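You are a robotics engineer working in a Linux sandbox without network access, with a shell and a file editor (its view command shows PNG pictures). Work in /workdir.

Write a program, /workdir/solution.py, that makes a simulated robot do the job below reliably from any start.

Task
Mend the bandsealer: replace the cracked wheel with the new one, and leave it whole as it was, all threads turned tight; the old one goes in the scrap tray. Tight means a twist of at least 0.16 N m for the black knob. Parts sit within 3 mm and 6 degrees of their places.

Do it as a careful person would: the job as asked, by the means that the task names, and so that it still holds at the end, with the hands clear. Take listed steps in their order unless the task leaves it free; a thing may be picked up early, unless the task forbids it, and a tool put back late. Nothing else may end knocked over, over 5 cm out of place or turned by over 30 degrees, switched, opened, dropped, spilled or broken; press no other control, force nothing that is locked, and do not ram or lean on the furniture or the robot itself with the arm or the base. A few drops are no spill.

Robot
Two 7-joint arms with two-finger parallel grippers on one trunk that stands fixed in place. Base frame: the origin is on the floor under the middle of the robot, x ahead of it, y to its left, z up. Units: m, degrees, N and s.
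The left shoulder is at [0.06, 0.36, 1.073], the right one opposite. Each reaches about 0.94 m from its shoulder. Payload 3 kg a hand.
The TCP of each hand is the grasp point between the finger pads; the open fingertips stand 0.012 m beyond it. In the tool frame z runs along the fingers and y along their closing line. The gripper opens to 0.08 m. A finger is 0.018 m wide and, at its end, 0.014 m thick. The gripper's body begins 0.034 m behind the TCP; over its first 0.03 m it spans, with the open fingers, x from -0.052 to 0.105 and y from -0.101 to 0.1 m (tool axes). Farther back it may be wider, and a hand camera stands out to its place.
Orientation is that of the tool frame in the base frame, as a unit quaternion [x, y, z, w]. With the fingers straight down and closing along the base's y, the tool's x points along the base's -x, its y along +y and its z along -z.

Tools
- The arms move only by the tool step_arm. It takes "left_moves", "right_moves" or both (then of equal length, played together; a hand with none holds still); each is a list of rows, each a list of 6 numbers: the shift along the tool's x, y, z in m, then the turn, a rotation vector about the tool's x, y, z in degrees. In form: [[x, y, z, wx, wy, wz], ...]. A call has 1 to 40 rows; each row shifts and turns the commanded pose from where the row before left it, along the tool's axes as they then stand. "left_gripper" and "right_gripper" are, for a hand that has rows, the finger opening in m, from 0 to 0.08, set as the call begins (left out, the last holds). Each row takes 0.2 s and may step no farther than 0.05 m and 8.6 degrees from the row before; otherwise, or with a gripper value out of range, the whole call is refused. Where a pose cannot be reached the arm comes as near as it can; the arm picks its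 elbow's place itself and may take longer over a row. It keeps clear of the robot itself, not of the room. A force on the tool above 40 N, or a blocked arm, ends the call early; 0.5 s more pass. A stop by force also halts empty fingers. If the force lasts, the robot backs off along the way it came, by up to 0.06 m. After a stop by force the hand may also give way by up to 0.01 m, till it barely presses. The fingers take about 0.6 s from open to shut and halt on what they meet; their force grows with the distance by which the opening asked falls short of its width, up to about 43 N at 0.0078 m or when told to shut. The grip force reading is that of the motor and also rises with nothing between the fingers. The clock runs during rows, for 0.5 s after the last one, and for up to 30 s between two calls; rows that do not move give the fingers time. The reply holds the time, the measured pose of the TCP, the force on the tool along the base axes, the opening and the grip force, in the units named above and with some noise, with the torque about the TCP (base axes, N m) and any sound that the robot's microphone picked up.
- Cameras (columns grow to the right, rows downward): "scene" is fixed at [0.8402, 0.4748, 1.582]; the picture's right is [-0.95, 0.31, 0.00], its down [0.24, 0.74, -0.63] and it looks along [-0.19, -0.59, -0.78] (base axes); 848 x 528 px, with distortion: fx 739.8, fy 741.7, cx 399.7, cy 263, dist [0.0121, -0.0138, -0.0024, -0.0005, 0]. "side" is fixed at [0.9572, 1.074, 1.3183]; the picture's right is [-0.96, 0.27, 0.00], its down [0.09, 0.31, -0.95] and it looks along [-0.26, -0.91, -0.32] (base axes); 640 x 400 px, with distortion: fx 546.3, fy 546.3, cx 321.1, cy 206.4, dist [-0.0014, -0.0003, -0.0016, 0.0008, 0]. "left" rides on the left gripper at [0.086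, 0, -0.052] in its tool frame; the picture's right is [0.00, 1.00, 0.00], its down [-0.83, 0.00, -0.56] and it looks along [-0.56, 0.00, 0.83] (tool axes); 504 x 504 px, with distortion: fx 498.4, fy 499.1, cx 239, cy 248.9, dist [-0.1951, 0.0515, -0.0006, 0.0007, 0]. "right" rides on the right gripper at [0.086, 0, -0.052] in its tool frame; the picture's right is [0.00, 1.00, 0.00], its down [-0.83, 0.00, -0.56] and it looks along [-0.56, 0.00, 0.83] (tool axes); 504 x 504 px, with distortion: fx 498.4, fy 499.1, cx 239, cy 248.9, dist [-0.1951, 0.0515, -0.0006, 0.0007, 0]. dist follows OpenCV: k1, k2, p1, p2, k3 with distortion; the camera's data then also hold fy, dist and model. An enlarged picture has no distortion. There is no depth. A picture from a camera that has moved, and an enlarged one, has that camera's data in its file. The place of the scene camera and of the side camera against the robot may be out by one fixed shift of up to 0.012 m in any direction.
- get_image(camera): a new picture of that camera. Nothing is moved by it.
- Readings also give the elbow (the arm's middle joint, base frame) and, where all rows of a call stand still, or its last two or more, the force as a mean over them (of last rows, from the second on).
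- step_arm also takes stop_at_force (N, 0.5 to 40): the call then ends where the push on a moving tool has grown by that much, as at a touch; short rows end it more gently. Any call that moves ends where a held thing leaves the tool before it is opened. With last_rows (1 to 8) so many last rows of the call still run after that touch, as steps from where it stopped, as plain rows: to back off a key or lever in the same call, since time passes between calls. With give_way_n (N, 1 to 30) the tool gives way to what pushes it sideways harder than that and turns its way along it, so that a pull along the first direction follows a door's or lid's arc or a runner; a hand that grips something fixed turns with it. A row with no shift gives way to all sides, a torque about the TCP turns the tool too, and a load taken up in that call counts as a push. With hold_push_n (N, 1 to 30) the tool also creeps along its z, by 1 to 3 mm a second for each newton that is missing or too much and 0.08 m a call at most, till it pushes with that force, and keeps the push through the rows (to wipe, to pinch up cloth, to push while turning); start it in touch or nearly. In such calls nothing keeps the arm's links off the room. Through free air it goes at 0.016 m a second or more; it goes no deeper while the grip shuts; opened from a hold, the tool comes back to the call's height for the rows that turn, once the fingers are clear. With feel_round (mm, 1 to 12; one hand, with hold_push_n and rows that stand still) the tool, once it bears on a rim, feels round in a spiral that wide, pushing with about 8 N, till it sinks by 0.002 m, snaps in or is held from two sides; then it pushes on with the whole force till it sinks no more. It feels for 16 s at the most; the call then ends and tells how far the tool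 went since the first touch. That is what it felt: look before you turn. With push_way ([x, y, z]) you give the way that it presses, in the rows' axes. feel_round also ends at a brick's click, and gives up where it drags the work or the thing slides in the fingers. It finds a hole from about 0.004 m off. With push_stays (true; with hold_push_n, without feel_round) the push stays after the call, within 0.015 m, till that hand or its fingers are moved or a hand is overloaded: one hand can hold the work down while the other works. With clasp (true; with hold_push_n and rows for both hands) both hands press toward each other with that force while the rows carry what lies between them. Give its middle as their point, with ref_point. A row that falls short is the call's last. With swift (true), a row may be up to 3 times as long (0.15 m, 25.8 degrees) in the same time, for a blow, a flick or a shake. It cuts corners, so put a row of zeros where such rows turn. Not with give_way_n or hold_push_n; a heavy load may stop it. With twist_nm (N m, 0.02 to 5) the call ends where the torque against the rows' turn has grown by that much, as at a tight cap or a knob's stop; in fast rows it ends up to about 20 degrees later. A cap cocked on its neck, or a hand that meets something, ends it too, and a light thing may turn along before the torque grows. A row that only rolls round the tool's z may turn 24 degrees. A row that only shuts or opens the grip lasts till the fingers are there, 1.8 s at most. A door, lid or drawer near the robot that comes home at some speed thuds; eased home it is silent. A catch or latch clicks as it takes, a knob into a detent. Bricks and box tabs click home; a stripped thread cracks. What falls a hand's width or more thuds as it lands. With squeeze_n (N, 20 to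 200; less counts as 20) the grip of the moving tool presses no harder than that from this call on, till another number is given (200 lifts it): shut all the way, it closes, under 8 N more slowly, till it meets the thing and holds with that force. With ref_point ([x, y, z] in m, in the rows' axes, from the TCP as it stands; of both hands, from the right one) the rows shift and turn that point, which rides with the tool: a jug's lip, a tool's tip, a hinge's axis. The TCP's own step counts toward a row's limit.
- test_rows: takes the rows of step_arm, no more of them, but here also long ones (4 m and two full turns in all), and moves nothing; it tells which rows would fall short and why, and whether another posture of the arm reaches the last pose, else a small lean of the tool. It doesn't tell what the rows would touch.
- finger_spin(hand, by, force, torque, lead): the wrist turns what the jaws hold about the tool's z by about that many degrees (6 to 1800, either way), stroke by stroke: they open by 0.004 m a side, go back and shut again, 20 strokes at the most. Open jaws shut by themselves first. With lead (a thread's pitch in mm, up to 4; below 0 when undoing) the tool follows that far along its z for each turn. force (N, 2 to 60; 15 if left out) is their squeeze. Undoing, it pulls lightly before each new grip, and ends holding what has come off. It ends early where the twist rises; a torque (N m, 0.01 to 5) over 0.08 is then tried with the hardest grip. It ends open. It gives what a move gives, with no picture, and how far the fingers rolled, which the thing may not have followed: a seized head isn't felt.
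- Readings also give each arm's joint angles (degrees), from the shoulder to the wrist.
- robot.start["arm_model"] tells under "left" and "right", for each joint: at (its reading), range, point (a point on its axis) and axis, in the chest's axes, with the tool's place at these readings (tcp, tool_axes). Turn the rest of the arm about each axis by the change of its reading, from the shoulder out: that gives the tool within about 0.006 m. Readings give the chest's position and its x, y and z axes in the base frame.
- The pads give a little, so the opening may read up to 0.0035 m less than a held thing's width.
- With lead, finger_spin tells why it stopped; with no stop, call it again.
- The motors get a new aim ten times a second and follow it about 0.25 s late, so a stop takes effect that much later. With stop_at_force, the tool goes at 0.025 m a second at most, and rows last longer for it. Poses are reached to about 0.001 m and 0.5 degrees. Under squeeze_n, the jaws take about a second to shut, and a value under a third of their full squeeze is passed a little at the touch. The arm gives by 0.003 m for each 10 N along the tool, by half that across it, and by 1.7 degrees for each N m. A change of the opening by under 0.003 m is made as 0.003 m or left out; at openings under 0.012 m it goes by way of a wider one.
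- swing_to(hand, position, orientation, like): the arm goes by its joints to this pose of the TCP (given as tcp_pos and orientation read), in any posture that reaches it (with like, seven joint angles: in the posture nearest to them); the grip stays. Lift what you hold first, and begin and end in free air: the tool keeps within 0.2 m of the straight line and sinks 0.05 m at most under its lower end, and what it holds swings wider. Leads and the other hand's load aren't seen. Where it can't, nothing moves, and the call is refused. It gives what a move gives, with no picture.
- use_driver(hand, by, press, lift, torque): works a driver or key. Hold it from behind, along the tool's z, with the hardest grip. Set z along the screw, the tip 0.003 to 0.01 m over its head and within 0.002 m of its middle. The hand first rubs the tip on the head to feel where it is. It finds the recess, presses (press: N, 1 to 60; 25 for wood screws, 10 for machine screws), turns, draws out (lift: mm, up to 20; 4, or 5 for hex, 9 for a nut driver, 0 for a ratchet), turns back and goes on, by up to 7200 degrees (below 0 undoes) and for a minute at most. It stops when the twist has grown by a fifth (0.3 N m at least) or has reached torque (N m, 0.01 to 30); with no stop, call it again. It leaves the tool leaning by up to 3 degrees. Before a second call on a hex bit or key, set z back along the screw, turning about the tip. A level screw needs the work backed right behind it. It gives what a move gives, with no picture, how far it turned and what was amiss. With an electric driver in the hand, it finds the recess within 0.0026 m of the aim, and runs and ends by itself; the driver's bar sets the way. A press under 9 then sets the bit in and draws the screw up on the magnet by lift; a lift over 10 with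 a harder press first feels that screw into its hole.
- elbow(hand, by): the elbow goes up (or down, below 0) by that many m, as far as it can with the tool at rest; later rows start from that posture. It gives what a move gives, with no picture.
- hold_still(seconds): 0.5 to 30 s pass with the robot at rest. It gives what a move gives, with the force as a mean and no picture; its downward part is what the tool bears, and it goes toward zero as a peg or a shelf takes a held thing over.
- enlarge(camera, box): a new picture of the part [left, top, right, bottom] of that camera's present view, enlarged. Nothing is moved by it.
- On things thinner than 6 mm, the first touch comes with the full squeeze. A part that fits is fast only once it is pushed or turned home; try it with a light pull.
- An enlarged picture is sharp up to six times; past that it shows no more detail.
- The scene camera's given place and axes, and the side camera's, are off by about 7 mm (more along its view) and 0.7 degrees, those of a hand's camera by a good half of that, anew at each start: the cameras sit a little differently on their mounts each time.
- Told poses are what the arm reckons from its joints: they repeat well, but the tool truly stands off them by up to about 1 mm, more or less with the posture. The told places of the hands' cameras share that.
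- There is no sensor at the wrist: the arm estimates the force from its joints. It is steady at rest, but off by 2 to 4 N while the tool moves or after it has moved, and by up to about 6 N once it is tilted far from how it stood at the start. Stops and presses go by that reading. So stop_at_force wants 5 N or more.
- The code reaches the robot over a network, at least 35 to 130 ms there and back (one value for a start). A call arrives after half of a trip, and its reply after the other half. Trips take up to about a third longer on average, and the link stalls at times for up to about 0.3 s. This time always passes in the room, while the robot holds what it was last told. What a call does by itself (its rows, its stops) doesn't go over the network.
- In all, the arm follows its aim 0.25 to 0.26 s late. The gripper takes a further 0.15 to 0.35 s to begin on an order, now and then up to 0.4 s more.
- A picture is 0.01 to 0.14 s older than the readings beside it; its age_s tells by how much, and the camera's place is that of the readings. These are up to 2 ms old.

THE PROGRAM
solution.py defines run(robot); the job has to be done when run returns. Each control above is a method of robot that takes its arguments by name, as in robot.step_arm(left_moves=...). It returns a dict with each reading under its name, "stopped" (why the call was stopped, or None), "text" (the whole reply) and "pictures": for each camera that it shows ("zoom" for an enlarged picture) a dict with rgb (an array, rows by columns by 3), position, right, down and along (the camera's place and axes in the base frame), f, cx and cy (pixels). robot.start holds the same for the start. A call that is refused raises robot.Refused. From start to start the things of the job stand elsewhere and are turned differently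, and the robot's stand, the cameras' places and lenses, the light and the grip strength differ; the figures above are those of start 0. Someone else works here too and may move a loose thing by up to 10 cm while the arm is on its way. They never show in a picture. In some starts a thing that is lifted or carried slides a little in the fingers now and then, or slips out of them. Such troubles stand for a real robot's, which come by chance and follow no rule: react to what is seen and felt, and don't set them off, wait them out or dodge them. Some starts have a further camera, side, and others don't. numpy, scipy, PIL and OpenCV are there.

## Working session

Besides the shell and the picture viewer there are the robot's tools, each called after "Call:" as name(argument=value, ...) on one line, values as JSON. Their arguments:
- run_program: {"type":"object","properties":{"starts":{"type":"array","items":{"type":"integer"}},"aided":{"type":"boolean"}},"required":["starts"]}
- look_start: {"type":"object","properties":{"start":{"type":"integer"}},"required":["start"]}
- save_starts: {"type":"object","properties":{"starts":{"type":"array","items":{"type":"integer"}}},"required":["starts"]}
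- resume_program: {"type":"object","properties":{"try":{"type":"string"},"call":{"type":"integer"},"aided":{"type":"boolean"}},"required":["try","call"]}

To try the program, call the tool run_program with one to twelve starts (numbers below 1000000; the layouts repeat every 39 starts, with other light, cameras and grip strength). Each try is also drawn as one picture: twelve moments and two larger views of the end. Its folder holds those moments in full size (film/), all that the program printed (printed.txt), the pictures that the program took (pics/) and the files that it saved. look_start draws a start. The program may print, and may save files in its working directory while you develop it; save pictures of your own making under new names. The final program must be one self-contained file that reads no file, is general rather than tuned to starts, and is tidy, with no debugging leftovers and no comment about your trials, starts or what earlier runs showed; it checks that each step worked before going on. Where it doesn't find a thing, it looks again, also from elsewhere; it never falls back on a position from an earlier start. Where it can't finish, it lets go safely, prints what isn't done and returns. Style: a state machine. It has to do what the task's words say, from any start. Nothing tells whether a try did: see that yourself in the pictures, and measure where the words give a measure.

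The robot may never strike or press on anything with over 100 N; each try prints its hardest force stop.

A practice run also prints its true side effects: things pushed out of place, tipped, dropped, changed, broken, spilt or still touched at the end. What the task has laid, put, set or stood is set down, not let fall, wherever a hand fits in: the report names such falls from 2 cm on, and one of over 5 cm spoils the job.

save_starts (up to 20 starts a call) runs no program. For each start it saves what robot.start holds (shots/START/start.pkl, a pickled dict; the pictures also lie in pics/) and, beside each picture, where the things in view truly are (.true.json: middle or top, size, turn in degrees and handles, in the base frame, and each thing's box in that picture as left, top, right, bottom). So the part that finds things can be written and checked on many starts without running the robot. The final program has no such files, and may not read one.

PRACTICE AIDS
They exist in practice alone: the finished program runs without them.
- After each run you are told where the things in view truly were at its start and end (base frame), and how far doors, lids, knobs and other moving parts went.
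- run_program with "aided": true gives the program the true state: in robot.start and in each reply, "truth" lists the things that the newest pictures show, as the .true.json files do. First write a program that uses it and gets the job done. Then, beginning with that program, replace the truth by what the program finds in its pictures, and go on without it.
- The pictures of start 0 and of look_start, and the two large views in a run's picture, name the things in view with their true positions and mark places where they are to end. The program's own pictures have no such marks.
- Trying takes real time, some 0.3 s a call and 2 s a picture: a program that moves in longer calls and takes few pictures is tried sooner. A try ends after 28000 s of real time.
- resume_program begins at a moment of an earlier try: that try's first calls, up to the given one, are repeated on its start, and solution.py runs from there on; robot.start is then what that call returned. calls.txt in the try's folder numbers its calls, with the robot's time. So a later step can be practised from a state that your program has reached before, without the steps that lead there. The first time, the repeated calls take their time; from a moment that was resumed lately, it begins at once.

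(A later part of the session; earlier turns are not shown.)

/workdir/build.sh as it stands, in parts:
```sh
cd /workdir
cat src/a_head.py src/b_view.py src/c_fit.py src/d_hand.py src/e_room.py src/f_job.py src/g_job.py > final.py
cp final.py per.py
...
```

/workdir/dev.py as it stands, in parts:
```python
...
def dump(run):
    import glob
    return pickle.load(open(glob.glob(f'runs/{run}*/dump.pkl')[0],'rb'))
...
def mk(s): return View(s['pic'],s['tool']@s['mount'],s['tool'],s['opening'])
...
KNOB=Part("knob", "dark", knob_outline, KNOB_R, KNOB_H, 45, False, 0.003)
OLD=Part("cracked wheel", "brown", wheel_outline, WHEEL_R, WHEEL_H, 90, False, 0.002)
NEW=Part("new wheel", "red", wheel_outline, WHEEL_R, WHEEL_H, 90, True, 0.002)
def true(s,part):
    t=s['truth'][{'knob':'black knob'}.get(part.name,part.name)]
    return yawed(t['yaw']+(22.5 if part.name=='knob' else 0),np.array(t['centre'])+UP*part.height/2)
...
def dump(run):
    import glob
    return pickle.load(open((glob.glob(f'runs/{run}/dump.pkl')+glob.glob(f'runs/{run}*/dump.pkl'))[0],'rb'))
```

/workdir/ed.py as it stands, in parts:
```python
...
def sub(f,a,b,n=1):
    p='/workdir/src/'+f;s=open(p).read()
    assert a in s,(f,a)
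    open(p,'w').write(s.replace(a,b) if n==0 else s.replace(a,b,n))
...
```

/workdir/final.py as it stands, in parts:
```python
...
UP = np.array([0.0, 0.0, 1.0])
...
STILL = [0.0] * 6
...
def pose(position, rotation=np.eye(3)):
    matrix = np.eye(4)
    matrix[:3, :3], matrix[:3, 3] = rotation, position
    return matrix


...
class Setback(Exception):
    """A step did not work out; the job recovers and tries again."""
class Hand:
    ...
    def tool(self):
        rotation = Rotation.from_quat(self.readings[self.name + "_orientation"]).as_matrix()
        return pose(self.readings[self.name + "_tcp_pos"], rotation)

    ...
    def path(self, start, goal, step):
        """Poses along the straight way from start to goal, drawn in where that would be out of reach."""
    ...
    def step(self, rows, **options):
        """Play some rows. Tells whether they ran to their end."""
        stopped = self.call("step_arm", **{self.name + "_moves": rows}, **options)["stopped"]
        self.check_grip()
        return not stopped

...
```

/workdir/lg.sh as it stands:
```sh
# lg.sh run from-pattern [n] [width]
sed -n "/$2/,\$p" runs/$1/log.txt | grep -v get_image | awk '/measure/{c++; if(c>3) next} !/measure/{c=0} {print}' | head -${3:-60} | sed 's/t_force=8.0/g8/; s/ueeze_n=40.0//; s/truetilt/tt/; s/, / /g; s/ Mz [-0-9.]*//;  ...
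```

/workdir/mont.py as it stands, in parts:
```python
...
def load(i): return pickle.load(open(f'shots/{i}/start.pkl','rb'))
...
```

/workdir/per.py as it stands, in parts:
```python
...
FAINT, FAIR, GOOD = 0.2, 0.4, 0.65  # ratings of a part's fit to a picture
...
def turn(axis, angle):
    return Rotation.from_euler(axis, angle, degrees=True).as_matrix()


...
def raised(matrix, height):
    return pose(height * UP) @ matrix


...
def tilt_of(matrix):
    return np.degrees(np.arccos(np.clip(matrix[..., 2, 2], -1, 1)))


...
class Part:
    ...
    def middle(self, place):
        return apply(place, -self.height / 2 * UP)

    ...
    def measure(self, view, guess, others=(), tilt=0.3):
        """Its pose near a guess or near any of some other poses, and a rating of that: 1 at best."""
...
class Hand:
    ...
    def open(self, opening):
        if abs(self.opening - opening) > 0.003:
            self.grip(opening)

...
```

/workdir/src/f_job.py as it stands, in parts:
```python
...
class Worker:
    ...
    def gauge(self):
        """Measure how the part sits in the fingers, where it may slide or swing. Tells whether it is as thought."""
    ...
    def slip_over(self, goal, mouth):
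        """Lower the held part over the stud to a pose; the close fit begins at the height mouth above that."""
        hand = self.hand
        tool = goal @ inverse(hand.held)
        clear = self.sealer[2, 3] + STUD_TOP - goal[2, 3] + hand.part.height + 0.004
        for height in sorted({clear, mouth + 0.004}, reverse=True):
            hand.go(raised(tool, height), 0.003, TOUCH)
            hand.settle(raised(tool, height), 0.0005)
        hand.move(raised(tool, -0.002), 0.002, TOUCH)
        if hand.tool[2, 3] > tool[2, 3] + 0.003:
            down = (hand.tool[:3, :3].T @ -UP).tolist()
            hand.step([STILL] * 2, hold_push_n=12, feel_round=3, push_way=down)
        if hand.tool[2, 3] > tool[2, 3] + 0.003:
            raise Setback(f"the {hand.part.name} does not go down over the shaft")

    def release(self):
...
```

```bash
cd /workdir; cp -r src src_v6; cat > /tmp/e.py <<'E'
import sys; sys.path.insert(0,'/workdir')
from ed import *
sub('f_job.py','''        if hand.tool[2, 3] > tool[2, 3] + 0.003:
            down = (hand.tool[:3, :3].T @ -UP).tolist()
            hand.step([STILL] * 2, hold_push_n=12, feel_round=3, push_way=down)
        if hand.tool[2, 3] > tool[2, 3] + 0.003:
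            raise Setback(f"the {hand.part.name} does not go down over the shaft")
''','''        if self.stands_above(goal):
            down = (hand.tool[:3, :3].T @ -UP).tolist()
            hand.step([STILL] * 2, hold_push_n=12, feel_round=3, push_way=down)
            if self.stands_above(goal):
                raise Setback(f"the {hand.part.name} does not go down over the shaft")

    def stands_above(self, goal):
        """Whether the held part has stopped above a pose. Where it seems so, it may have slid in the fingers."""
        def above():
            return (self.hand.tool @ self.hand.held)[2, 3] > goal[2, 3] + 0.003

        if above():
            self.gauge()
        return above()
''')
E
python3 /tmp/e.py; sh build.sh; awk 'length>120' final.py; cat src/b_view.py src/e_room.py
```

```text
1582 final.py


# --------------------------------------------------------------------------------------- pictures

class View:
    """A picture with its camera. For a hand camera, tool and opening tell where the fingers are."""

    def __init__(self, picture, camera=None, tool=None, opening=None):
        axes = np.stack([picture["right"], picture["down"], picture["along"]], 1)
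        self.told = pose(picture["position"], axes)
        self.camera = self.told if camera is None else camera
        self.tool, self.opening = tool, opening
        self.rgb = np.asarray(picture["rgb"], np.float32)
        self.size = np.array(self.rgb.shape[1::-1])
        self.focal = np.array([picture["f"], picture.get("fy", picture["f"])])
        self.middle = np.array([picture["cx"], picture["cy"]])
        self.dist = np.array(picture.get("dist", np.zeros(5)), float)

    def pixels(self, local):
        """Pixels of points given in the camera's own frame."""
        depth = np.maximum(local[..., 2], 1e-3)
        x, y = np.clip(local[..., 0] / depth, -2, 2), np.clip(local[..., 1] / depth, -2, 2)
        k1, k2, p1, p2, k3 = self.dist
        r2 = x * x + y * y
        gain = 1 + r2 * (k1 + r2 * (k2 + r2 * k3))
        bent = [x * gain + 2 * p1 * x * y + p2 * (r2 + 2 * x * x), y * gain + p1 * (r2 + 2 * y * y) + 2 * p2 * x * y]
        return np.stack(bent, -1) * self.focal + self.middle

    def project(self, points):
        return self.pixels(apply(inverse(self.camera), points))

    def sights(self, uv):
        """The lines of sight of pixels in the camera's own frame, at a depth of 1."""
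        lens = np.array([[self.focal[0], 0, self.middle[0]], [0, self.focal[1], self.middle[1]], [0, 0, 1]])
        xy = cv2.undistortPoints(uv.reshape(-1, 1, 2), lens, self.dist).reshape(uv.shape)
        return np.concatenate([xy, np.ones_like(xy[..., :1])], -1)

    @staticmethod
    def sample(image, uv, outside=0.0):
        """Values of an image at a 2-D array of pixels."""
        image, uv = np.asarray(image, np.float32), uv.astype(np.float32)
        return cv2.remap(image, uv, None, cv2.INTER_LINEAR, borderValue=outside)

    def read(self, image, points):
        """Values of an image at a 2-D array of points; 0 outside the picture."""
        return self.sample(image, self.project(points))

    @cached_property
    def balanced(self):
        """The picture scaled so that its pale surfaces are a neutral 1."""
        sample = self.rgb[::4, ::4].reshape(-1, 3)
        high = sample.max(1)
        pale = sample[(high - sample.min(1) < 0.3 * high) & (high < 250)]
        if len(pale) < 100:
            return self.rgb / max(high.mean(), 1.0)
        return self.rgb / np.median(pale[pale.max(1) >= np.percentile(pale.max(1), 40)], 0)

    @cached_property
    def light(self):
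        return self.balanced.mean(2)

    @cached_property
    def shade(self):
        return np.log(self.light + 0.05)

    @cached_property
    def colourless(self):
        """Falls with the red, brown or yellow in a pixel, whatever its brightness."""
        red, blue = self.balanced[..., 0], self.balanced[..., 2]
        return (blue - red) / (blue + red + 0.1)

    @cached_property
    def clear(self):
        """Mask of the pixels that the hand's own fingers do not cover."""
        mask = np.ones(self.rgb.shape[:2], np.uint8)
        if self.tool is not None:
            for side in (-1, 1):
                corners = [[x, side * (self.opening / 2 + y), z] for x in (-0.011, 0.011)
                           for y, z in ((-0.001, 0.013), (0.016, 0.013), (-0.001, -0.03), (0.03, -0.02))]
                hull = cv2.convexHull(self.project(apply(self.tool, corners)).astype(np.int32))
                cv2.fillConvexPoly(mask, hull, 0)
        return mask > 0

    @cached_property
    def detail(self):
        """Edges of brightness and of hue at an even contrast, and as a third layer the clear mask."""
        logs = np.log(self.balanced + 0.1)
        layers = np.dstack([logs.mean(2), 2 * (logs[..., 0] - logs[..., 1])])
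        band = cv2.GaussianBlur(layers, (0, 0), 1.2) - cv2.GaussianBlur(layers, (0, 0), 4)
        band /= np.sqrt(cv2.GaussianBlur((band ** 2).sum(2), (0, 0), 4) + 0.005 ** 2)[..., None]
        return np.dstack([band, cv2.erode(self.clear.astype(np.uint8), np.ones((13, 13)))]).astype(np.float32)

    @cached_property
    def colours(self):
        hue, sat, value = cv2.split(cv2.cvtColor(cv2.GaussianBlur(self.balanced, (0, 0), 0.7), cv2.COLOR_RGB2HSV))
        hue = wrap(hue)
        masks = {"red": (hue > -15) & (hue < 14) & (sat > 0.4) & (value > 0.3),
                 "brown": (hue > 14) & (hue < 33) & (sat > 0.28) & (value > 0.2) & (value < 1.0),
                 "yellow": (hue > 36) & (hue < 62) & (sat > 0.38) & (value > 0.3),
                 "pale": (sat < 0.25) & (value > 0.7),
                 "dark": (sat < 0.3) & (value < 0.62) | (value < 0.2)}
        return {name: mask & self.clear for name, mask in masks.items()}


class Plan:
    """A square grid of places around a point, onto which pictures are laid as if seen from above."""

    def __init__(self, middle, half, cell=0.002):
        self.cell = cell
        steps = np.arange(-half, half + cell / 2, cell)
        self.xy = np.stack(np.meshgrid(middle[0] + steps, middle[1] + steps), -1)

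    def at(self, z):
        return np.dstack([self.xy, np.full(self.xy.shape[:2], z)])

    def offsets(self, reach):
        steps = np.arange(-round(reach / self.cell), round(reach / self.cell) + 1) * self.cell
        return np.meshgrid(steps, steps)

    def ring_mean(self, image, inner, outer):
        radius = np.hypot(*self.offsets(outer))
        kernel = ((radius >= inner) & (radius <= outer)).astype(np.float32)
        return cv2.filter2D(image, -1, kernel / kernel.sum(), borderType=cv2.BORDER_CONSTANT)

    def peaks(self, score, z, least, count=4):
        """The best separate places of a score map, as (score, point)."""
        score, found = score.copy(), []
        while len(found) < count and score.max() >= least:
            index = np.unravel_index(score.argmax(), score.shape)
            found.append((float(score[index]), np.append(self.xy[index], z)))
            score[np.linalg.norm(self.xy - self.xy[index], axis=2) < 0.025] = -np.inf
        return found


def spot_sealer(view, plan):
    """Candidates (score, pose) for the sealer: a brown wheel with the drive wheel and heaters by it."""
    colours, found, z = view.colours, [], USUAL_BENCH - BENCH_Z
    yaws = np.arange(-180, 180, 2.0)
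    metal = np.vstack([circle(0.014, 0, 4) + DRIVE_WHEEL, PULLEYS, BARE_DECK])
    brown = plan.ring_mean(view.read(colours["brown"], plan.at(z - 0.006)), 0.017, 0.025)
    for share, point in plan.peaks(brown, z, 0.3):
        frames = [yawed(yaw, point) for yaw in yaws]
        yellow = view.read(colours["yellow"], np.array([apply(f, HEATERS) for f in frames])).mean(1)
        pale = view.read(colours["pale"], np.array([apply(f, metal) for f in frames])).mean(1)
        score = share * gaussian_filter1d(yellow * pale ** 2, 2, mode="wrap")
        found.append((score.max(), frames[score.argmax()]))
    return [item for item in found if item[0] > 0.1]


def spot_tray(view, plan, bench, least=0.6):
    """The best candidate (score, pose) for the tray, if any; what the hand or a wheel hides counts neither way."""
    votes = np.where(view.colours["yellow"], 1.0, -1.0) * (view.clear & ~view.colours["brown"])
    solid = np.minimum(view.read(votes, plan.at(bench + 0.003)), view.read(votes, plan.at(bench + TRAY_H - 0.002)))
    solid = cv2.morphologyEx(solid, cv2.MORPH_CLOSE, (np.hypot(*plan.offsets(WHEEL_R)) <= WHEEL_R).astype(np.uint8))
    x, y = plan.offsets(0.09)
    found = []
    for yaw in np.arange(0, 180, 3.0):
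        c, s = np.cos(np.radians(yaw)), np.sin(np.radians(yaw))
        kernel = ((abs(c * x + s * y) < TRAY_HALF[0]) & (abs(c * y - s * x) < TRAY_HALF[1])).astype(np.float32)
        score = cv2.filter2D(solid, -1, kernel / kernel.sum(), borderType=cv2.BORDER_CONSTANT)
        found += [(value, yawed(yaw, point)) for value, point in plan.peaks(score, bench, least, 1)]
    return sorted(found, key=lambda item: -item[0])[:1]


def stereo_points(views):
    """Points on the edges that several views, taken a few cm apart, agree on (a plane sweep)."""
    first, step = views[0], 0.07
    rays = first.sights(np.dstack(np.meshgrid(*(np.arange(0.0, n, 2) for n in first.size))))
    wanted, nearness = first.detail[::2, ::2], np.arange(0.7, 7.5, step)
    costs = np.zeros((len(nearness), *rays.shape[:2]), np.float32)
    for view in views[1:]:
        offset = inverse(view.told) @ first.told
        turned = rays @ offset[:3, :3].T
        for cost, near in zip(costs, nearness):
            seen = view.sample(view.detail, view.pixels(turned + near * offset[:3, 3]))
            mismatch = np.where(seen[..., 2] > 0.99, ((seen - wanted)[..., :2] ** 2).sum(2), 1)
            cost += cv2.blur(mismatch, (5, 5)) / (len(views) - 1)
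    best = np.clip(costs.argmin(0), 1, len(nearness) - 2)
    before, at, after = (np.take_along_axis(costs, best[None] + i, 0)[0] for i in (-1, 0, 1))
    for aside in range(-3, 4):
        np.put_along_axis(costs, np.clip(best[None] + aside, 0, len(nearness) - 1), np.inf, 0)
    rival = costs.min(0)
    sure = np.where((at < 0.4 * rival) & (rival > 0.25) & (wanted[..., 2] > 0), best, -99).astype(np.int16)
    sure = cv2.filterSpeckles(sure, -99, 25, 1)[0] >= 0
    near = nearness[best] + step * np.clip(0.5 * (before - after) / (before - 2 * at + after + 1e-9), -0.5, 0.5)
    return apply(first.camera, (rays / near[..., None])[sure])


# -------------------------------------------------------------------------------------- clearance

def box_skin(box, spacing):
    """Points spread over the faces of a box (x from, x to, y from, y to, z from, z to)."""
    low, high = np.reshape(box, (3, 2)).T
    axes = [np.linspace(a, b, 2 + int((b - a) / spacing)) for a, b in zip(low, high)]
    points = np.stack(np.meshgrid(*axes), -1).reshape(-1, 3)
    return points[((points == low) | (points == high)).any(1)]


def beside_deck(x, y):
    """How far places in the sealer's frame lie outside its deck."""
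    return np.maximum.reduce([DECK_BOX[0] - x, x - DECK_BOX[1], DECK_BOX[2] - y, y - DECK_BOX[3]])


def hand_skin(width, play=0.0):
    """Points on the hand, and in the room that its fingers need to open from a width by some play."""
    finger = np.array([[x, width / 2 + y, z] for x in (-0.01, 0, 0.01) for z in np.linspace(-0.034, 0.012, 8)
                       for y in np.linspace(0, play / 2 + np.interp(z, *FINGER_TAPER), 5)])
    return np.vstack([finger, finger * [1, -1, 1], *(box_skin(box, 0.013) for box in HAND_BOXES)])


class Room:
    """Heights of all that stands on the bench, on a grid in the sealer's frame."""
    CELL, HALF, LEVELS = 0.002, 0.55, 190

    def __init__(self):
        self.points = np.zeros((0, 3))  # what stereo has shown, in the base frame
        self.grid = Plan((0, 0), self.HALF, self.CELL).at(0.0)
        self.to_sealer = self.heights = self.distance = None

    def cells(self, points):
        """Grid indices (level, row, column) of points in the sealer's frame."""
        index = np.rint((points - [-self.HALF, -self.HALF, BENCH_Z]) / self.CELL).astype(int)
        return tuple(np.moveaxis(np.clip(index, 0, [len(self.grid) - 1] * 2 + [self.LEVELS - 1]), -1, 0)[::-1])

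    def add(self, points, loose):
        self.points = np.vstack([self.points, points])
        for middle in loose:
            self.points = self.points[np.linalg.norm(self.points - middle, axis=1) > 0.045]

    def forget(self, view, point):
        """Drop the points round a place, as far as a view shows it, so that it can be mapped anew."""
        near = np.linalg.norm(self.points - point, axis=1) < 0.15
        shown = (abs(view.project(self.points) / view.size - 0.5) < 0.35).all(1)
        self.points = self.points[~(near & shown)]

    def strange_things(self):
        """Heights of what stereo has shown beside the sealer, taller than any loose part."""
        x, y, z = (points := apply(self.to_sealer, self.points)).T
        points = points[(beside_deck(x, y) > 0.025) & (z > BENCH_Z + 0.048) & (np.maximum(abs(x), abs(y)) < self.HALF)]
        heights = np.full(self.grid.shape[:2], BENCH_Z, np.float32)
        np.maximum.at(heights, self.cells(points)[1:], points[:, 2] + 0.006)
        heights = cv2.morphologyEx(heights, cv2.MORPH_CLOSE, np.ones((21, 21)))
        return cv2.dilate(heights, cv2.getStructuringElement(cv2.MORPH_ELLIPSE, (5, 5)))

    def update(self, sealer, tray, parts):
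        """Work out the distance to the nearest thing. Height over a thing counts threefold."""
        self.to_sealer = inverse(sealer)
        heights, x, y = self.strange_things(), self.grid[..., 0], self.grid[..., 1]
        solids = [((x >= x0) & (x <= x1) & (y >= y0) & (y <= y1), top) for x0, x1, y0, y1, top in SEALER_BOXES]
        posts = list(SEALER_POSTS)
        for part in parts:
            middle, rims = (apply(self.to_sealer, p) for p in (part.middle(part.pose), apply(part.pose, part.rims)))
            radius = np.linalg.norm((rims - middle)[:, :2], axis=1).max()
            posts.append((np.append(middle[:2], rims[:, 2].max()), radius))
        solids += [(np.hypot(x - top[0], y - top[1]) <= radius, top[2]) for top, radius in posts]
        if tray is not None:
            outside = (abs(apply(inverse(tray) @ sealer, self.grid)[..., :2]) - TRAY_HALF).max(2)
            solids.append(((outside < 0.002) & (outside > -TRAY_WALL - 0.001), BENCH_Z + TRAY_H))
        for mask, top in solids:
            heights[mask] = np.maximum(heights[mask], top)
        if np.array_equal(heights, self.heights):
            return
        self.heights, self.distance, below = heights, np.zeros((self.LEVELS, *heights.shape), np.uint8), 0
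        for level in range(1, self.LEVELS):
            free = (heights < BENCH_Z + level * self.CELL).astype(np.uint8)
            below = np.minimum(cv2.distanceTransform(free, cv2.DIST_L2, 5), below + 3)
            self.distance[level] = np.minimum(below * self.CELL * 1000, 255)

    def gap(self, points):
        return self.distance[self.cells(apply(self.to_sealer, points))] / 1000

    def hidden(self, cameras, point, radius):
        """The share of a ring round a point that each camera cannot see."""
        ends = point + circle(radius, 0.006, 6)
        sights = np.linspace(cameras[..., None, :3, 3], ends, 50)
        return (self.gap(sights).min(0) == 0).mean(-1)

    def clearance(self, hand, tools, skin):
        """For a list of tool poses, the least gap of the skin's points, the wrist and the forearm."""
        points = skin @ tools[:, :3, :3].transpose(0, 2, 1) + tools[:, None, :3, 3]
        wrist, along = hand.wrist(tools), tools[:, :3, 2]
        inward = unit(hand.shoulder - wrist)
        arm = [tools[:, :3, 3] - back * along for back in (0.15, 0.21)] + [wrist + up * inward for up in (0.06, 0.12)]
        arm += [wrist + left * unit(np.cross(along, inward)) for left in WRIST_BULGE]
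        balls = [self.gap(np.array(arm) - ARM_R * np.sin(dip) * UP) - ARM_R * np.cos(dip)
                 for dip in np.radians([0, 30, 60, 90])]
        return np.minimum(self.gap(points).min(1), np.min(balls, (0, 1)))

    def cost(self, hand, tools, skin):
        """The cost of tool poses at which a part is taken or left, with the way in and out."""
        shape, tools = tools.shape[:-2], tools.reshape(-1, 4, 4)
        lifted = tools.copy()
        lifted[:, 2, 3] = np.maximum(tools[:, 2, 3], 0.05 - self.to_sealer[2, 3])
        cost = np.max([hand.strain(poses) for poses in (tools, backed(tools), lifted)], 0)
        cost = np.where(abs(tools[:, 2, 1]) < 0.15, cost + (lean_of(tools) / 30) ** 2, np.inf)
        gap = np.where(np.isfinite(cost), 0.02, 0)
        for back in (0, 0.015, 0.035, HOVER):
            free = gap > 0
            gap[free] = np.minimum(gap[free], self.clearance(hand, backed(tools[free], back), skin))
        return np.where(gap > 0, cost + ((0.02 - gap) / 0.008) ** 2 + 10 * (gap < 0.003), np.inf).reshape(shape)
```

Call:
run_program(starts=[263,264,265,266,267,268,269,270,271,272,273,274], aided=true)

```text
start 263: the program ran to its end; ended at 628 s after 173 calls; force stops 0; side effects: none; picture: runs/029_start263/film.png
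truly, at the start (base frame, m): new wheel middle [0.518, -0.412, 0.752], turned -82.0 degrees; black knob middle [0.51, -0.271, 0.846], turned 180.0 degrees; cracked wheel middle [0.51, -0.271, 0.824], turned 180.0 degrees; band scrap top [0.375, -0.422, 0.744], turned -174.0 degrees; band sealer leaflet middle [0.51, -0.646, 0.873], turned 179.0 degrees; scrap tray middle [0.375, -0.422, 0.755], turned -174.0 degrees
truly, at the end (base frame, m): new wheel middle [0.51, -0.271, 0.824], turned 91.0 degrees; black knob middle [0.51, -0.271, 0.846], turned -43.0 degrees; cracked wheel middle [0.374, -0.427, 0.756], turned -73.0 degrees; band scrap top [0.375, -0.422, 0.744], turned -174.0 degrees; band sealer leaflet middle [0.51, -0.646, 0.873], turned 179.0 degrees; scrap tray middle [0.375, -0.422, 0.755], turned -174.0 degrees
The new wheel is on, the knob is tight, and the cracked wheel lies in the scrap tray.
{} END

start 264: the program ran to its end; ended at 635 s after 193 calls; force stops 0; side effects: none; picture: runs/029_start264/film.png
truly, at the start (base frame, m): new wheel middle [0.89, 0.139, 0.752], turned 47.0 degrees; black knob middle [0.588, 0.134, 0.846], turned -135.0 degrees; cracked wheel middle [0.588, 0.134, 0.824], turned -135.0 degrees; band scrap top [0.486, -0.082, 0.744], turned -128.0 degrees; band sealer leaflet middle [0.813, -0.189, 0.873], turned -129.0 degrees; scrap tray middle [0.486, -0.082, 0.755], turned -128.0 degrees
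truly, at the end (base frame, m): new wheel middle [0.588, 0.134, 0.824], turned 45.0 degrees; black knob middle [0.588, 0.134, 0.846], turned -48.0 degrees; cracked wheel middle [0.482, -0.081, 0.756], turned 142.0 degrees; band scrap top [0.486, -0.082, 0.744], turned -128.0 degrees
The new wheel is on, the knob is tight, and the cracked wheel lies in the scrap tray.
{} END

start 265: the program ran to its end; ended at 677 s after 204 calls; force stops 0; side effects: none; picture: runs/029_start265/film.png
truly, at the start (base frame, m): new wheel middle [0.77, -0.018, 0.752], turned 141.0 degrees; black knob middle [0.658, 0.063, 0.846], turned -135.0 degrees; cracked wheel middle [0.658, 0.063, 0.824], turned -135.0 degrees; band scrap top [0.673, -0.138, 0.744], turned -108.0 degrees; scrap tray middle [0.673, -0.138, 0.755], turned -108.0 degrees
truly, at the end (base frame, m): new wheel middle [0.658, 0.064, 0.824], turned 136.0 degrees; black knob middle [0.658, 0.063, 0.846], turned -86.0 degrees; cracked wheel middle [0.677, -0.138, 0.756], turned 101.0 degrees; band scrap top [0.674, -0.139, 0.744], turned -108.0 degrees
The new wheel is on, the knob is tight, and the cracked wheel lies in the scrap tray.
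{} END

start 266: the program ran to its end; ended at 662 s after 210 calls; force stops 0; side effects: none; picture: runs/029_start266/film.png
truly, at the start (base frame, m): new wheel middle [0.745, 0.066, 0.752], turned -19.0 degrees; black knob middle [0.658, 0.205, 0.846], turned -135.0 degrees; cracked wheel middle [0.658, 0.205, 0.824], turned -135.0 degrees; band scrap top [0.552, 0.046, 0.744], turned -123.0 degrees; scrap tray middle [0.552, 0.046, 0.755], turned -123.0 degrees
truly, at the end (base frame, m): new wheel middle [0.658, 0.205, 0.824], turned 136.0 degrees; black knob middle [0.658, 0.205, 0.846], turned -8.0 degrees; cracked wheel middle [0.555, 0.046, 0.756], turned 147.0 degrees; band scrap top [0.552, 0.045, 0.744], turned -124.0 degrees
Could not put the new wheel on the shaft: the new wheel slipped out of the fingers.
The new wheel is on, the knob is tight, and the cracked wheel lies in the scrap tray.
{'FIT_NEW': 2} END

start 267: the program ran to its end; ended at 597 s after 167 calls; force stops 0; side effects: none; picture: runs/029_start267/film.png
truly, at the start (base frame, m): new wheel middle [0.685, 0.182, 0.752], turned 139.0 degrees; black knob middle [0.658, 0.063, 0.846], turned -135.0 degrees; cracked wheel middle [0.658, 0.063, 0.824], turned -135.0 degrees; band scrap top [0.598, -0.124, 0.744], turned -157.0 degrees; scrap tray middle [0.598, -0.124, 0.755], turned -157.0 degrees; band sealer leaflet middle [0.891, -0.262, 0.873], turned -135.0 degrees
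truly, at the end (base frame, m): new wheel middle [0.658, 0.063, 0.824], turned 136.0 degrees; black knob middle [0.658, 0.063, 0.846], turned -147.0 degrees; cracked wheel middle [0.589, -0.128, 0.756], turned -116.0 degrees; band scrap top [0.598, -0.124, 0.744], turned -157.0 degrees
The new wheel is on, the knob is tight, and the cracked wheel lies in the scrap tray.
{} END

start 268: the program ran to its end; ended at 680 s after 206 calls; force stops 0; side effects: none; picture: runs/029_start268/film.png
truly, at the start (base frame, m): new wheel middle [0.783, 0.171, 0.752], turned 132.0 degrees; black knob middle [0.721, -0.19, 0.846], turned -90.0 degrees; cracked wheel middle [0.721, -0.19, 0.824], turned -90.0 degrees; band scrap top [0.83, -0.351, 0.744], turned -107.0 degrees
truly, at the end (base frame, m): new wheel middle [0.721, -0.19, 0.824], turned -3.0 degrees; black knob middle [0.721, -0.19, 0.846], turned -82.0 degrees; cracked wheel middle [0.834, -0.355, 0.756], turned -15.0 degrees; band scrap top [0.83, -0.351, 0.744], turned -107.0 degrees
The new wheel is on, the knob is tight, and the cracked wheel lies in the scrap tray.
{} END

start 269: the program ran to its end; ended at 610 s after 171 calls; force stops 0; side effects: none; picture: runs/029_start269/film.png
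truly, at the start (base frame, m): new wheel middle [0.853, -0.397, 0.752], turned 46.0 degrees; black knob middle [0.56, -0.171, 0.846], turned 180.0 degrees; cracked wheel middle [0.56, -0.171, 0.824], turned -180.0 degrees; band scrap top [0.42, -0.312, 0.744], turned -154.0 degrees; band sealer leaflet middle [0.513, -0.526, 0.873], turned 178.0 degrees; scrap tray middle [0.42, -0.312, 0.755], turned -154.0 degrees
truly, at the end (base frame, m): new wheel middle [0.56, -0.171, 0.824], turned -3.0 degrees; black knob middle [0.56, -0.171, 0.846], turned 58.0 degrees; cracked wheel middle [0.418, -0.316, 0.756], turned -122.0 degrees; band scrap top [0.42, -0.312, 0.744], turned -154.0 degrees; band sealer leaflet middle [0.513, -0.526, 0.873], turned 178.0 degrees; scrap tray middle [0.42, -0.312, 0.755], turned -154.0 degrees
The new wheel is on, the knob is tight, and the cracked wheel lies in the scrap tray.
{} END

start 270: the program ran to its end; ended at 620 s after 171 calls; force stops 0; side effects: none; picture: runs/029_start270/film.png
truly, at the start (base frame, m): new wheel middle [0.798, 0.28, 0.752], turned 141.0 degrees; black knob middle [0.588, 0.204, 0.846], turned -135.0 degrees; cracked wheel middle [0.588, 0.204, 0.824], turned -135.0 degrees; band scrap top [0.503, -0.011, 0.744], turned -122.0 degrees; scrap tray middle [0.503, -0.011, 0.755], turned -122.0 degrees; band sealer leaflet middle [0.853, 0.077, 0.873], turned -141.0 degrees
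truly, at the end (base frame, m): new wheel middle [0.588, 0.205, 0.824], turned -134.0 degrees; black knob middle [0.588, 0.204, 0.846], turned 149.0 degrees; cracked wheel middle [0.504, -0.012, 0.756], turned 147.0 degrees; band scrap top [0.503, -0.012, 0.744], turned -122.0 degrees
The new wheel is on, the knob is tight, and the cracked wheel lies in the scrap tray.
{} END

start 271: the program ran to its end; ended at 639 s after 179 calls; force stops 0; side effects: none; picture: runs/029_start271/film.png
truly, at the start (base frame, m): new wheel middle [0.799, -0.354, 0.752], turned -125.0 degrees; black knob middle [0.56, -0.321, 0.846], turned 180.0 degrees; cracked wheel middle [0.56, -0.321, 0.824], turned -180.0 degrees; band scrap top [0.4, -0.458, 0.744], turned -159.0 degrees; scrap tray middle [0.4, -0.458, 0.755], turned -159.0 degrees; band sealer leaflet middle [0.534, -0.657, 0.873], turned -178.0 degrees
truly, at the end (base frame, m): new wheel middle [0.56, -0.321, 0.824], turned 0.0 degrees; black knob middle [0.56, -0.321, 0.846], turned -127.0 degrees; cracked wheel middle [0.405, -0.462, 0.756], turned -119.0 degrees; band scrap top [0.4, -0.459, 0.744], turned -159.0 degrees; scrap tray middle [0.4, -0.459, 0.755], turned -159.0 degrees; band sealer leaflet middle [0.534, -0.657, 0.873], turned -178.0 degrees
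The new wheel is on, the knob is tight, and the cracked wheel lies in the scrap tray.
{} END

start 272: the program ran to its end; ended at 604 s after 176 calls; force stops 0; side effects: none; picture: runs/029_start272/film.png
truly, at the start (base frame, m): new wheel middle [0.784, -0.435, 0.752], turned 136.0 degrees; black knob middle [0.51, -0.321, 0.846], turned 180.0 degrees; cracked wheel middle [0.51, -0.321, 0.824], turned -180.0 degrees; band scrap top [0.34, -0.389, 0.744], turned -151.0 degrees; scrap tray middle [0.34, -0.389, 0.755], turned -151.0 degrees; band sealer leaflet middle [0.457, -0.674, 0.873], turned -178.0 degrees
truly, at the end (base frame, m): new wheel middle [0.51, -0.321, 0.824], turned 90.0 degrees; black knob middle [0.51, -0.321, 0.846], turned -109.0 degrees; cracked wheel middle [0.337, -0.392, 0.756], turned -122.0 degrees; band scrap top [0.34, -0.389, 0.744], turned -151.0 degrees; band sealer leaflet middle [0.457, -0.674, 0.873], turned -178.0 degrees; scrap tray middle [0.34, -0.389, 0.755], turned -151.0 degrees
The new wheel is on, the knob is tight, and the cracked wheel lies in the scrap tray.
{} END

start 273: the program ran to its end; ended at 627 s after 167 calls; force stops 0; side effects: none; picture: runs/029_start273/film.png
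truly, at the start (base frame, m): new wheel middle [0.626, 0.068, 0.752], turned 29.0 degrees; black knob middle [0.729, 0.063, 0.846], turned -135.0 degrees; cracked wheel middle [0.729, 0.063, 0.824], turned -135.0 degrees; band scrap top [0.645, -0.113, 0.744], turned -126.0 degrees; scrap tray middle [0.645, -0.113, 0.755], turned -126.0 degrees
truly, at the end (base frame, m): new wheel middle [0.729, 0.063, 0.824], turned 46.0 degrees; black knob middle [0.729, 0.063, 0.846], turned -33.0 degrees; cracked wheel middle [0.646, -0.115, 0.756], turned -96.0 degrees; band scrap top [0.645, -0.114, 0.744], turned -126.0 degrees
The new wheel is on, the knob is tight, and the cracked wheel lies in the scrap tray.
{} END

start 274: the program ran to its end; ended at 646 s after 196 calls; force stops 0; side effects: none; picture: runs/029_start274/film.png
truly, at the start (base frame, m): new wheel middle [0.706, 0.311, 0.752], turned -22.0 degrees; black knob middle [0.552, 0.169, 0.846], turned -135.0 degrees; cracked wheel middle [0.552, 0.169, 0.824], turned -135.0 degrees; band scrap top [0.481, -0.012, 0.744], turned -125.0 degrees; band sealer leaflet middle [0.768, -0.076, 0.873], turned -131.0 degrees; scrap tray middle [0.481, -0.012, 0.755], turned -125.0 degrees
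truly, at the end (base frame, m): new wheel middle [0.552, 0.169, 0.824], turned 44.0 degrees; black knob middle [0.552, 0.169, 0.846], turned -18.0 degrees; cracked wheel middle [0.481, -0.011, 0.756], turned 157.0 degrees; band scrap top [0.481, -0.012, 0.744], turned -125.0 degrees
Could not start the knob on its thread: the knob cannot be put down as it is held.
The new wheel is on, the knob is tight, and the cracked wheel lies in the scrap tray.
{'START_KNOB': 2} END
```

```bash
cd /workdir; sh lg.sh 029_start274 "== start_knob" 50 230; for s in 263 264 265 266 267 268 269 270 271 272 273; do echo "--- $s"; grep -B3 -A1 "l_round" runs/029_start$s/log.txt | cut -c1-170; done | head -80
```

```text
== start_knob cpu 46
   plan knob left yaw(sealer) 50 lean 0 off [0.0 0.0 -3.0] gap 18 strain 0.0 None
121 step l 1 gripper=0.0446  t 389.1 [0.5353 0.1817 0.895] yaw -34.9 lean 19.7 F [-1.5 -1.0 -0.9] w 0.045 E [0.1701 0.3048 1.376]  
122 step l 9 t 392.2 [0.5621 0.0683 0.8851] yaw -85.4 lean 0.2 F [-2.0 -0.3 -2.4] w 0.045 E [0.217 0.2561 1.3401]  
123 step l 1 t 393.0 [0.5623 0.0686 0.8851] yaw -85.1 lean 0.3 F [-2.1 -0.5 -2.7] w 0.045 E [0.2167 0.257 1.3399]  
   measure knob share 0.86 d 0.14 moved [0.4 -0.4 -0.1 0.3 -0.1 -0.1] tilt 0.3 err [-0.2 0.7 1.3] yaw 0.2 tt 0
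125 step l 2 t 394.5 [0.5627 0.0685 0.859] yaw -85.1 lean 0.3 F [0.5 0.1 0.7] w 0.045 E [0.2291 0.248 1.3289]  
126 step l 8 g8 t 396.7 [0.5633 0.0688 0.8241] yaw -85.5 lean 0.2 F [-0.4 -0.3 -0.6] w 0.045 E [0.2451 0.2401 1.3139]  
   measure knob share 0.89 d 0.11 moved [-0.1 -0.2 -0.3 0.3 0.1 0.0] tilt 0.3 err [0.0 0.7 1.0] yaw 0.2 tt 0
128 step l 1 gripper=0.0  t 398.3 [0.5633 0.0689 0.824] yaw -85.5 lean 0.2 F [-0.5 -0.3 -0.5] w 0.0278 E [0.2451 0.2401 1.3139]  
129 step l 4 t_force=25.0 t 399.7 [0.5633 0.0685 0.8361] yaw -85.5 lean 0.2 F [-1.1 -1.5 -1.2] w 0.0278 E [0.2381 0.24 1.319]  
130 step l 3 t 401.9 [0.5631 0.0687 0.8699] yaw -85.5 lean 0.2 F [-1.0 1.0 -2.9] w 0.0278 E [0.223 0.2501 1.3341]  
131 step l 7 t 403.9 [0.5525 0.1693 0.8823] yaw -44.9 lean 0.3 F [-1.6 1.4 -0.9] w 0.0267 E [0.1969 0.2839 1.3591]  
   measure knob share 0.22 d 0.10 moved [9.1 -8.1 -1.2 1.6 -1.2 11.5] tilt 1.7 err [-9.2 8.6 13.2] yaw 7.3 tt 1
   measure knob share 0.43 d 0.10 moved [4.2 -3.4 -7.8 -19.9 -22.7 3.7] tilt 30.3 err [-8.2 7.3 7.9] yaw -4.5 tt 1
!! setback the knob cannot be put down as it is held
== recover cpu 51
133 step l 10 t_force=25.0 t 408.1 [0.5528 0.1697 0.9213] yaw -45.0 lean 0.3 F [-0.8 0.7 -1.5] w 0.0267 E [0.1778 0.2989 1.371]  
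   measure knob share 0.40 d 0.10 moved [2.2 -0.3 0.2 -0.6 -1.2 0.0] tilt 31.6 err [-9.9 6.9 9.1] yaw -4.8 tt 1
   measure knob share 0.96 d 0.11 moved [-5.5 4.6 -2.2 21.6 22.8 0.9] tilt 1.1 err [-0.2 -0.2 1.0] yaw 0.5 tt 1
135 step l 9 t 412.2 [0.5299 -0.0215 1.1005] yaw -9.8 lean 19.9 F [-0.5 0.8 -1.1] w 0.0267 E [0.2038 0.2331 1.3369]  
136 step l 1 t 413.0 [0.5297 -0.0213 1.1007] yaw -9.8 lean 19.9 F [-0.8 2.3 -0.4] w 0.0267 E [0.2038 0.2331 1.3369]  
   tray 0.84 (array([ 0.481 -0.012]) 57) ([0.481 -0.012 0.755] 55.0)
138 step l 8 t 415.9 [0.5388 -0.0225 0.9205] yaw -9.9 lean 20.1 F [-1.6 1.5 -1.2] w 0.0267 E [0.2352 0.203 1.3001]  
   measure cracked wheel share 0.65 d 0.23 moved [0.1 -0.2 -2.6 0.0 -0.0 -0.2] tilt 0.0 err [0.2 -0.5 -1.9] yaw -0.3 tt 0
140 step l 9 t 419.9 [0.5565 0.0451 0.8868] yaw -62.0 lean 5.6 F [-1.1 -0.2 -1.0] w 0.0267 E [0.2169 0.2361 1.331]  
141 step l 4 t 421.3 [0.5623 0.0678 0.8757] yaw -79.6 lean 1.0 F [0.2 1.2 -0.3] w 0.0267 E [0.2219 0.252 1.3348]  
   measure knob share 0.96 d 0.11 moved [-0.1 0.0 -0.0 0.1 -0.1 -0.1] tilt 0.3 err [0.2 0.1 1.4] yaw -0.2 tt 0
143 step l 2 t 422.8 [0.5633 0.0677 0.8714] yaw -80.0 lean 1.0 F [-0.9 0.8 -0.9] w 0.0267 E [0.2239 0.251 1.3331]  
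144 step l 7 g8 t 424.8 [0.5623 0.0686 0.8417] yaw -80.0 lean 0.9 F [-0.5 1.8 -1.6] w 0.0267 E [0.237 0.2429 1.3219]  
145 step l 12 g8 t 426.5 [0.5626 0.0678 0.8372] yaw -80.1 lean 0.9 F [-1.6 -1.2 -0.2] w 0.0267 E [0.2392 0.2409 1.319] STOP 5 (left hand): touch
146 step l 1 gripper=0.0376  t 427.8 [0.5626 0.0677 0.8372] yaw -80.1 lean 0.9 F [-1.6 -1.1 -0.1] w 0.0378 E [0.2392 0.2409 1.319]  
147 step l 5 t 429.4 [0.5622 0.0667 0.897] yaw -80.1 lean 0.9 F [-0.7 0.8 -1.3] w 0.0378 E [0.2131 0.2589 1.3429]  
   measure knob share 0.82 d 0.15 moved [0.3 -0.1 0.5 0.1 -0.1 0.0] tilt 0.1 err [-0.5 0.4 1.3] yaw 0.3 tt 0
== start_knob cpu 56
   plan knob left yaw(sealer) 50 lean 0 off [-0.0 0.0 -3.0] gap 18 strain 0.0 None
149 step l 1 gripper=0.0446  t 431.9 [0.5622 0.0667 0.8969] yaw -80.1 lean 0.9 F [-0.7 0.7 -1.4] w 0.0446 E [0.2131 0.2589 1.3429]  
150 step l 2 t 433.7 [0.5626 0.0687 0.8851] yaw -85.1 lean 0.2 F [-0.7 -0.5 -0.3] w 0.0446 E [0.2189 0.2591 1.34]  
   measure knob share 0.83 d 0.14 moved [0.0 -0.1 -0.0 0.0 -0.0 -0.0] tilt 0.0 err [-0.5 0.5 1.3] yaw 0.3 tt 0
152 step l 2 t 435.1 [0.5629 0.0683 0.8585] yaw -84.9 lean 0.2 F [-3.2 0.2 -1.8] w 0.0446 E [0.231 0.252 1.3289]  
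153 step l 8 g8 t 437.3 [0.5626 0.0681 0.8242] yaw -85.2 lean 0.1 F [-1.3 0.6 -0.2] w 0.0446 E [0.247 0.2431 1.314]  
   measure knob share 0.87 d 0.10 moved [-0.1 0.1 -0.2 0.3 0.1 -0.1] tilt 0.3 err [-0.5 0.3 1.1] yaw 0.2 tt 0
155 step l 1 gripper=0.0  t 439.6 [0.5626 0.0681 0.8243] yaw -85.2 lean 0.1 F [-1.4 0.7 -0.2] w 0.0278 E [0.247 0.2431 1.314]  
156 step l 4 t_force=25.0 t 441.0 [0.5625 0.0683 0.8368] yaw -85.2 lean 0.3 F [-0.3 -0.7 -1.7] w 0.0278 E [0.241 0.2469 1.32]  
157 step l 3 t 443.1 [0.5623 0.0684 0.8692] yaw -85.2 lean 0.3 F [1.0 -0.4 -1.7] w 0.0278 E [0.227 0.2558 1.3339]  
158 step l 7 t 445.1 [0.5536 0.1685 0.8818] yaw -44.7 lean 0.3 F [-1.3 0.0 -1.7] w 0.0278 E [0.2 0.2889 1.3588]  
   measure knob share 0.55 d 0.11 moved [-0.1 0.1 -0.0 0.2 0.3 0.1] tilt 0.5 err [0.6 -0.4 0.6] yaw -0.2 tt 0
   measure knob share 0.55 d 0.11 moved [-0.1 0.1 -0.0 0.2 0.3 0.1] tilt 0.5 err [0.6 -0.4 0.6] yaw -0.2 tt 0
160 step l 5 g8 t 448.1 [0.5534 0.1697 0.8715] yaw -44.2 lean 0.3 F [-0.8 0.3 -1.0] w 0.0278 E [0.206 0.2859 1.356]  
161 step l 2 g8 t 449.1 [0.5531 0.1692 0.8708] yaw -44.7 lean 0.3 F [-0.3 0.6 -1.4] w 0.0278 E [0.2071 0.2859 1.355]  
--- 263
--- 264
--- 265
--- 266
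--- 267
--- 268
--- 269
123 step r 17 t_force=8.0 t 363.4 [0.5596, -0.1702, 0.8542] yaw -65.9 lean 19.8 F [-1.2, -0.4, 3.9] Mz -0.01 w 0.0516 q7 105.2 E [0.197, -0.2271, 1.338] stopped in row 8 
124 get_image right
   measure new wheel share 0.84 d 0.10 moved [-0.0, 0.1, 0.0, -0.1, 0.1, -0.0] tilt 0.1 err [-0.1, 0.3, 0.4] yaw 4.7 truetilt 0
125 step r 2 _push_n=12 l_round=3 ush_way=[0.33821251626338783, -0.0032696654588623975, 0.9410640802467035] t 372.6 [0.5594, -0.1703, 0.8344] yaw -63.1 lean 19.8 F [-1.6,
126 step r 1 gripper=0.06 ueeze_n=40.0 t 374.1 [0.5594, -0.1703, 0.8343] yaw -63.1 lean 19.8 F [-1.5, 0.9, 3.8] Mz 0.01 w 0.0596 q7 103.5 E [0.205, -0.2199, 1.3299]  
--- 270
--- 271
--- 272
--- 273
132 step l 7 t_force=8.0 t 409.1 [0.729, 0.0626, 0.8672] yaw -10.8 lean 0.2 F [-0.1, -0.1, -0.2] Mz 0.16 w 0.0274 q7 15.0 E [0.3239, 0.252, 1.2319] stopped in row 6 (left
133 get_image left
   measure knob share 0.93 d 0.11 moved [-0.0, 0.0, -0.0, 0.4, 0.7, 0.0] tilt 0.7 err [-0.6, -0.4, 1.3] yaw -0.1 truetilt 1
134 step l 2 _push_n=12 l_round=3 ush_way=[-0.0021781398685522565, -0.0018024606985634268, 0.9999960034130854] t 427.1 [0.7282, 0.0631, 0.8624] yaw -10.8 lean 0.6 F [1.0,
135 fing l 0 by=360 force=25 lead=1.25 torque=0.35 t 447.3 [0.7285, 0.063, 0.8613] yaw 169.3 lean 0.4 F [-0.4, -0.8, -0.8] Mz 0.08 w 0.0425 q7 -151.5 E [0.3531, 0.317, 1.
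```

```bash
cd /workdir; cat dev.py | head -60; ls runs | wc -l; ls runs/*/dump.pkl | wc -l; df -h /workdir | tail -1
```

```text
from per import *
import per,pickle
np.set_printoptions(suppress=True,linewidth=170,precision=2)
def six(m): return np.r_[m[:3,3]*1000,Rotation.from_matrix(m[:3,:3]).as_rotvec(degrees=True)]
def dump(run):
    import glob
    return pickle.load(open(glob.glob(f'runs/{run}*/dump.pkl')[0],'rb'))
def shot(D,n): return [s for s in D['shots'] if s['n']==n][0]
def mk(s): return View(s['pic'],s['tool']@s['mount'],s['tool'],s['opening'])
W=Worker.__new__(Worker)
KNOB=Part("knob", "dark", knob_outline, KNOB_R, KNOB_H, 45, False, 0.003)
OLD=Part("cracked wheel", "brown", wheel_outline, WHEEL_R, WHEEL_H, 90, False, 0.002)
NEW=Part("new wheel", "red", wheel_outline, WHEEL_R, WHEEL_H, 90, True, 0.002)
def true(s,part):
    t=s['truth'][{'knob':'black knob'}.get(part.name,part.name)]
    return yawed(t['yaw']+(22.5 if part.name=='knob' else 0),np.array(t['centre'])+UP*part.height/2)
def draw(v,frame,outline,s=2,crop=None):
    im=cv2.resize(v.rgb.astype(np.uint8),None,fx=s,fy=s,interpolation=cv2.INTER_CUBIC)
    loc=inverse(v.camera)@frame
    for p,t,_ in outline(v,inverse(loc)[:3,3]):
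        for u in v.pixels(apply(loc,p)): cv2.circle(im,tuple(np.round((u+.5)*s-.5).astype(int)),1,(0,255,0),-1)
    p,px,n,tr=find_edges(v,frame,outline,2.5,True)
    for u in px: cv2.circle(im,tuple(np.round((u+.5)*s-.5).astype(int)),1,(0,0,255),-1)
    if crop:
        c=(v.project(apply(frame,[0,0,-.01]))*s).astype(int);c=np.clip(c,crop//2,504*s-crop//2);im=im[c[1]-crop//2:c[1]+crop//2,c[0]-crop//2:c[0]+crop//2]
    return im[...,::-1]
class FakeRobot:
    def __init__(s,i): s.start=pickle.load(open(f'shots/{i%39}/start.pkl','rb'))
def job_from(run,start):
    D=dump(run);J=Job(FakeRobot(start));J.sealer,J.tray,J.room.points=D['sealer'],D['tray'],D['points']
    J.hand=J.fitter=J.handiest(J.sealer[:3,3]);T=D['shots'][-1]
    for p in (J.knob,J.old,J.new):
        try:p.pose=true(T,p)
        except KeyError:pass
    J.shaft=J.sealer
    return J
def topview(J):
    J.map_room();h=(J.room.distance==0).sum(0)*2
    return cv2.applyColorMap(np.clip(h*1.3,0,255).astype(np.uint8),cv2.COLORMAP_JET)[::-1]
def topzoom(J,p,half=.2,s=3):
    J.map_room();h=(J.room.heights-BENCH_Z)*1000
    im=cv2.applyColorMap(np.clip(h*1.6,0,255).astype(np.uint8),cv2.COLORMAP_JET)
    _,r,c=J.room.cells(apply(J.room.to_sealer,p));n=int(half/.002)
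    im=cv2.copyMakeBorder(im,n,n,n,n,0)[r:r+2*n,c:c+2*n];im=cv2.resize(im,None,fx=s,fy=s,interpolation=0)
    for q in apply(J.room.to_sealer,J.room.points):
        u=((q[:2]-apply(J.room.to_sealer,p)[:2]+half)/.002*s).astype(int)
        if q[2]>BENCH_Z+.048: cv2.circle(im,tuple(u),0,(255,255,255))
    return im[::-1]
def job_from(run,start):
    D=dump(f'{run}_start{start}');J=Job(FakeRobot(start));J.sealer,J.tray,J.room.points=D['sealer'],D['tray'],D['points']
    J.hand=J.fitter=J.handiest(J.sealer[:3,3]);T=D['shots'][-1]
    for p in (J.knob,J.old,J.new):
        try:p.pose=true(T,p)
        except KeyError:pass
    J.shaft=J.sealer
    return J
def dump(run):
    import glob
    return pickle.load(open((glob.glob(f'runs/{run}/dump.pkl')+glob.glob(f'runs/{run}*/dump.pkl'))[0],'rb'))
176
164
/dev/vda        252G   12G   70G  15% /
```

```bash
cd /workdir; export OMP_NUM_THREADS=1; cat > t44.py <<'E'
from dev import *
import glob,sys
for f in sorted(glob.glob('runs/02[3489]_*/dump.pkl'))[int(sys.argv[1])::2]:
    D=pickle.load(open(f,'rb'))
    for s in D['shots']:
        if s['held'] is None: continue
        exp=s['tool']@s['held']
        # which part
        best=None
        for p in (KNOB,OLD,NEW):
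            try: t=true(s,p)
            except KeyError: continue
            d=np.linalg.norm(p.middle(t)-p.middle(exp))
            if best is None or d<best[0]: best=(d,p,t)
        d,p,t=best
        if d>0.04: continue
        v=mk(s)
        f0,r0=p.measure(v,exp,tilt=3.0)
        if r0>=GOOD: continue
        sw=[s['tool']@pose(np.zeros(3),turn('y',a))@s['held'] for a in range(-75,76,10)]
        f1,r1=p.measure(v,exp,sw)
        f2,r2=p.measure(v,exp,[raised(exp,-x) for x in (0.006,0.012)]+sw)
        e=lambda f:np.linalg.norm(p.middle(f)-p.middle(t))*1000
        print(f[5:17],s['n'],p.name[:4],'off %.1f'%(d*1000),' '.join('| %.2f e%.1f t%.0f'%(r,e(f_),tilt_of(f_)) for f_,r in((f0,r0),(f1,r1),(f2,r2))),'tt',s['truth'][{'knob':'black knob'}.get(p.name,p.name)]['tilt'],flush=True)
E
(timeout 500 python3 t44.py 0 > /tmp/a0 &  timeout 500 python3 t44.py 1 > /tmp/a1; wait); cat /tmp/a0 /tmp/a1 | sort
```

```text
024_start222 65 knob off 1.3 | 0.55 e1.4 t0 | 0.55 e1.4 t0 | 0.55 e1.4 t0 tt 0
028_start254 157 new  off 0.8 | 0.60 e0.7 t0 | 0.60 e0.7 t0 | 0.60 e0.7 t0 tt 0
028_start262 176 new  off 0.7 | 0.63 e0.8 t0 | 0.64 e0.8 t0 | 0.64 e0.8 t0 tt 0
029_start267 105 new  off 1.2 | 0.64 e1.4 t0 | 0.64 e1.4 t0 | 0.64 e1.4 t0 tt 0
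029_start274 132 knob off 14.3 | 0.22 e18.2 t2 | 0.43 e13.5 t30 | 0.93 e1.2 t1 tt 1
029_start274 134 knob off 13.0 | 0.40 e15.1 t32 | 0.96 e1.1 t1 | 0.96 e1.1 t1 tt 1
029_start274 159 knob off 0.8 | 0.55 e0.9 t1 | 0.55 e0.9 t1 | 0.55 e0.9 t1 tt 0
```

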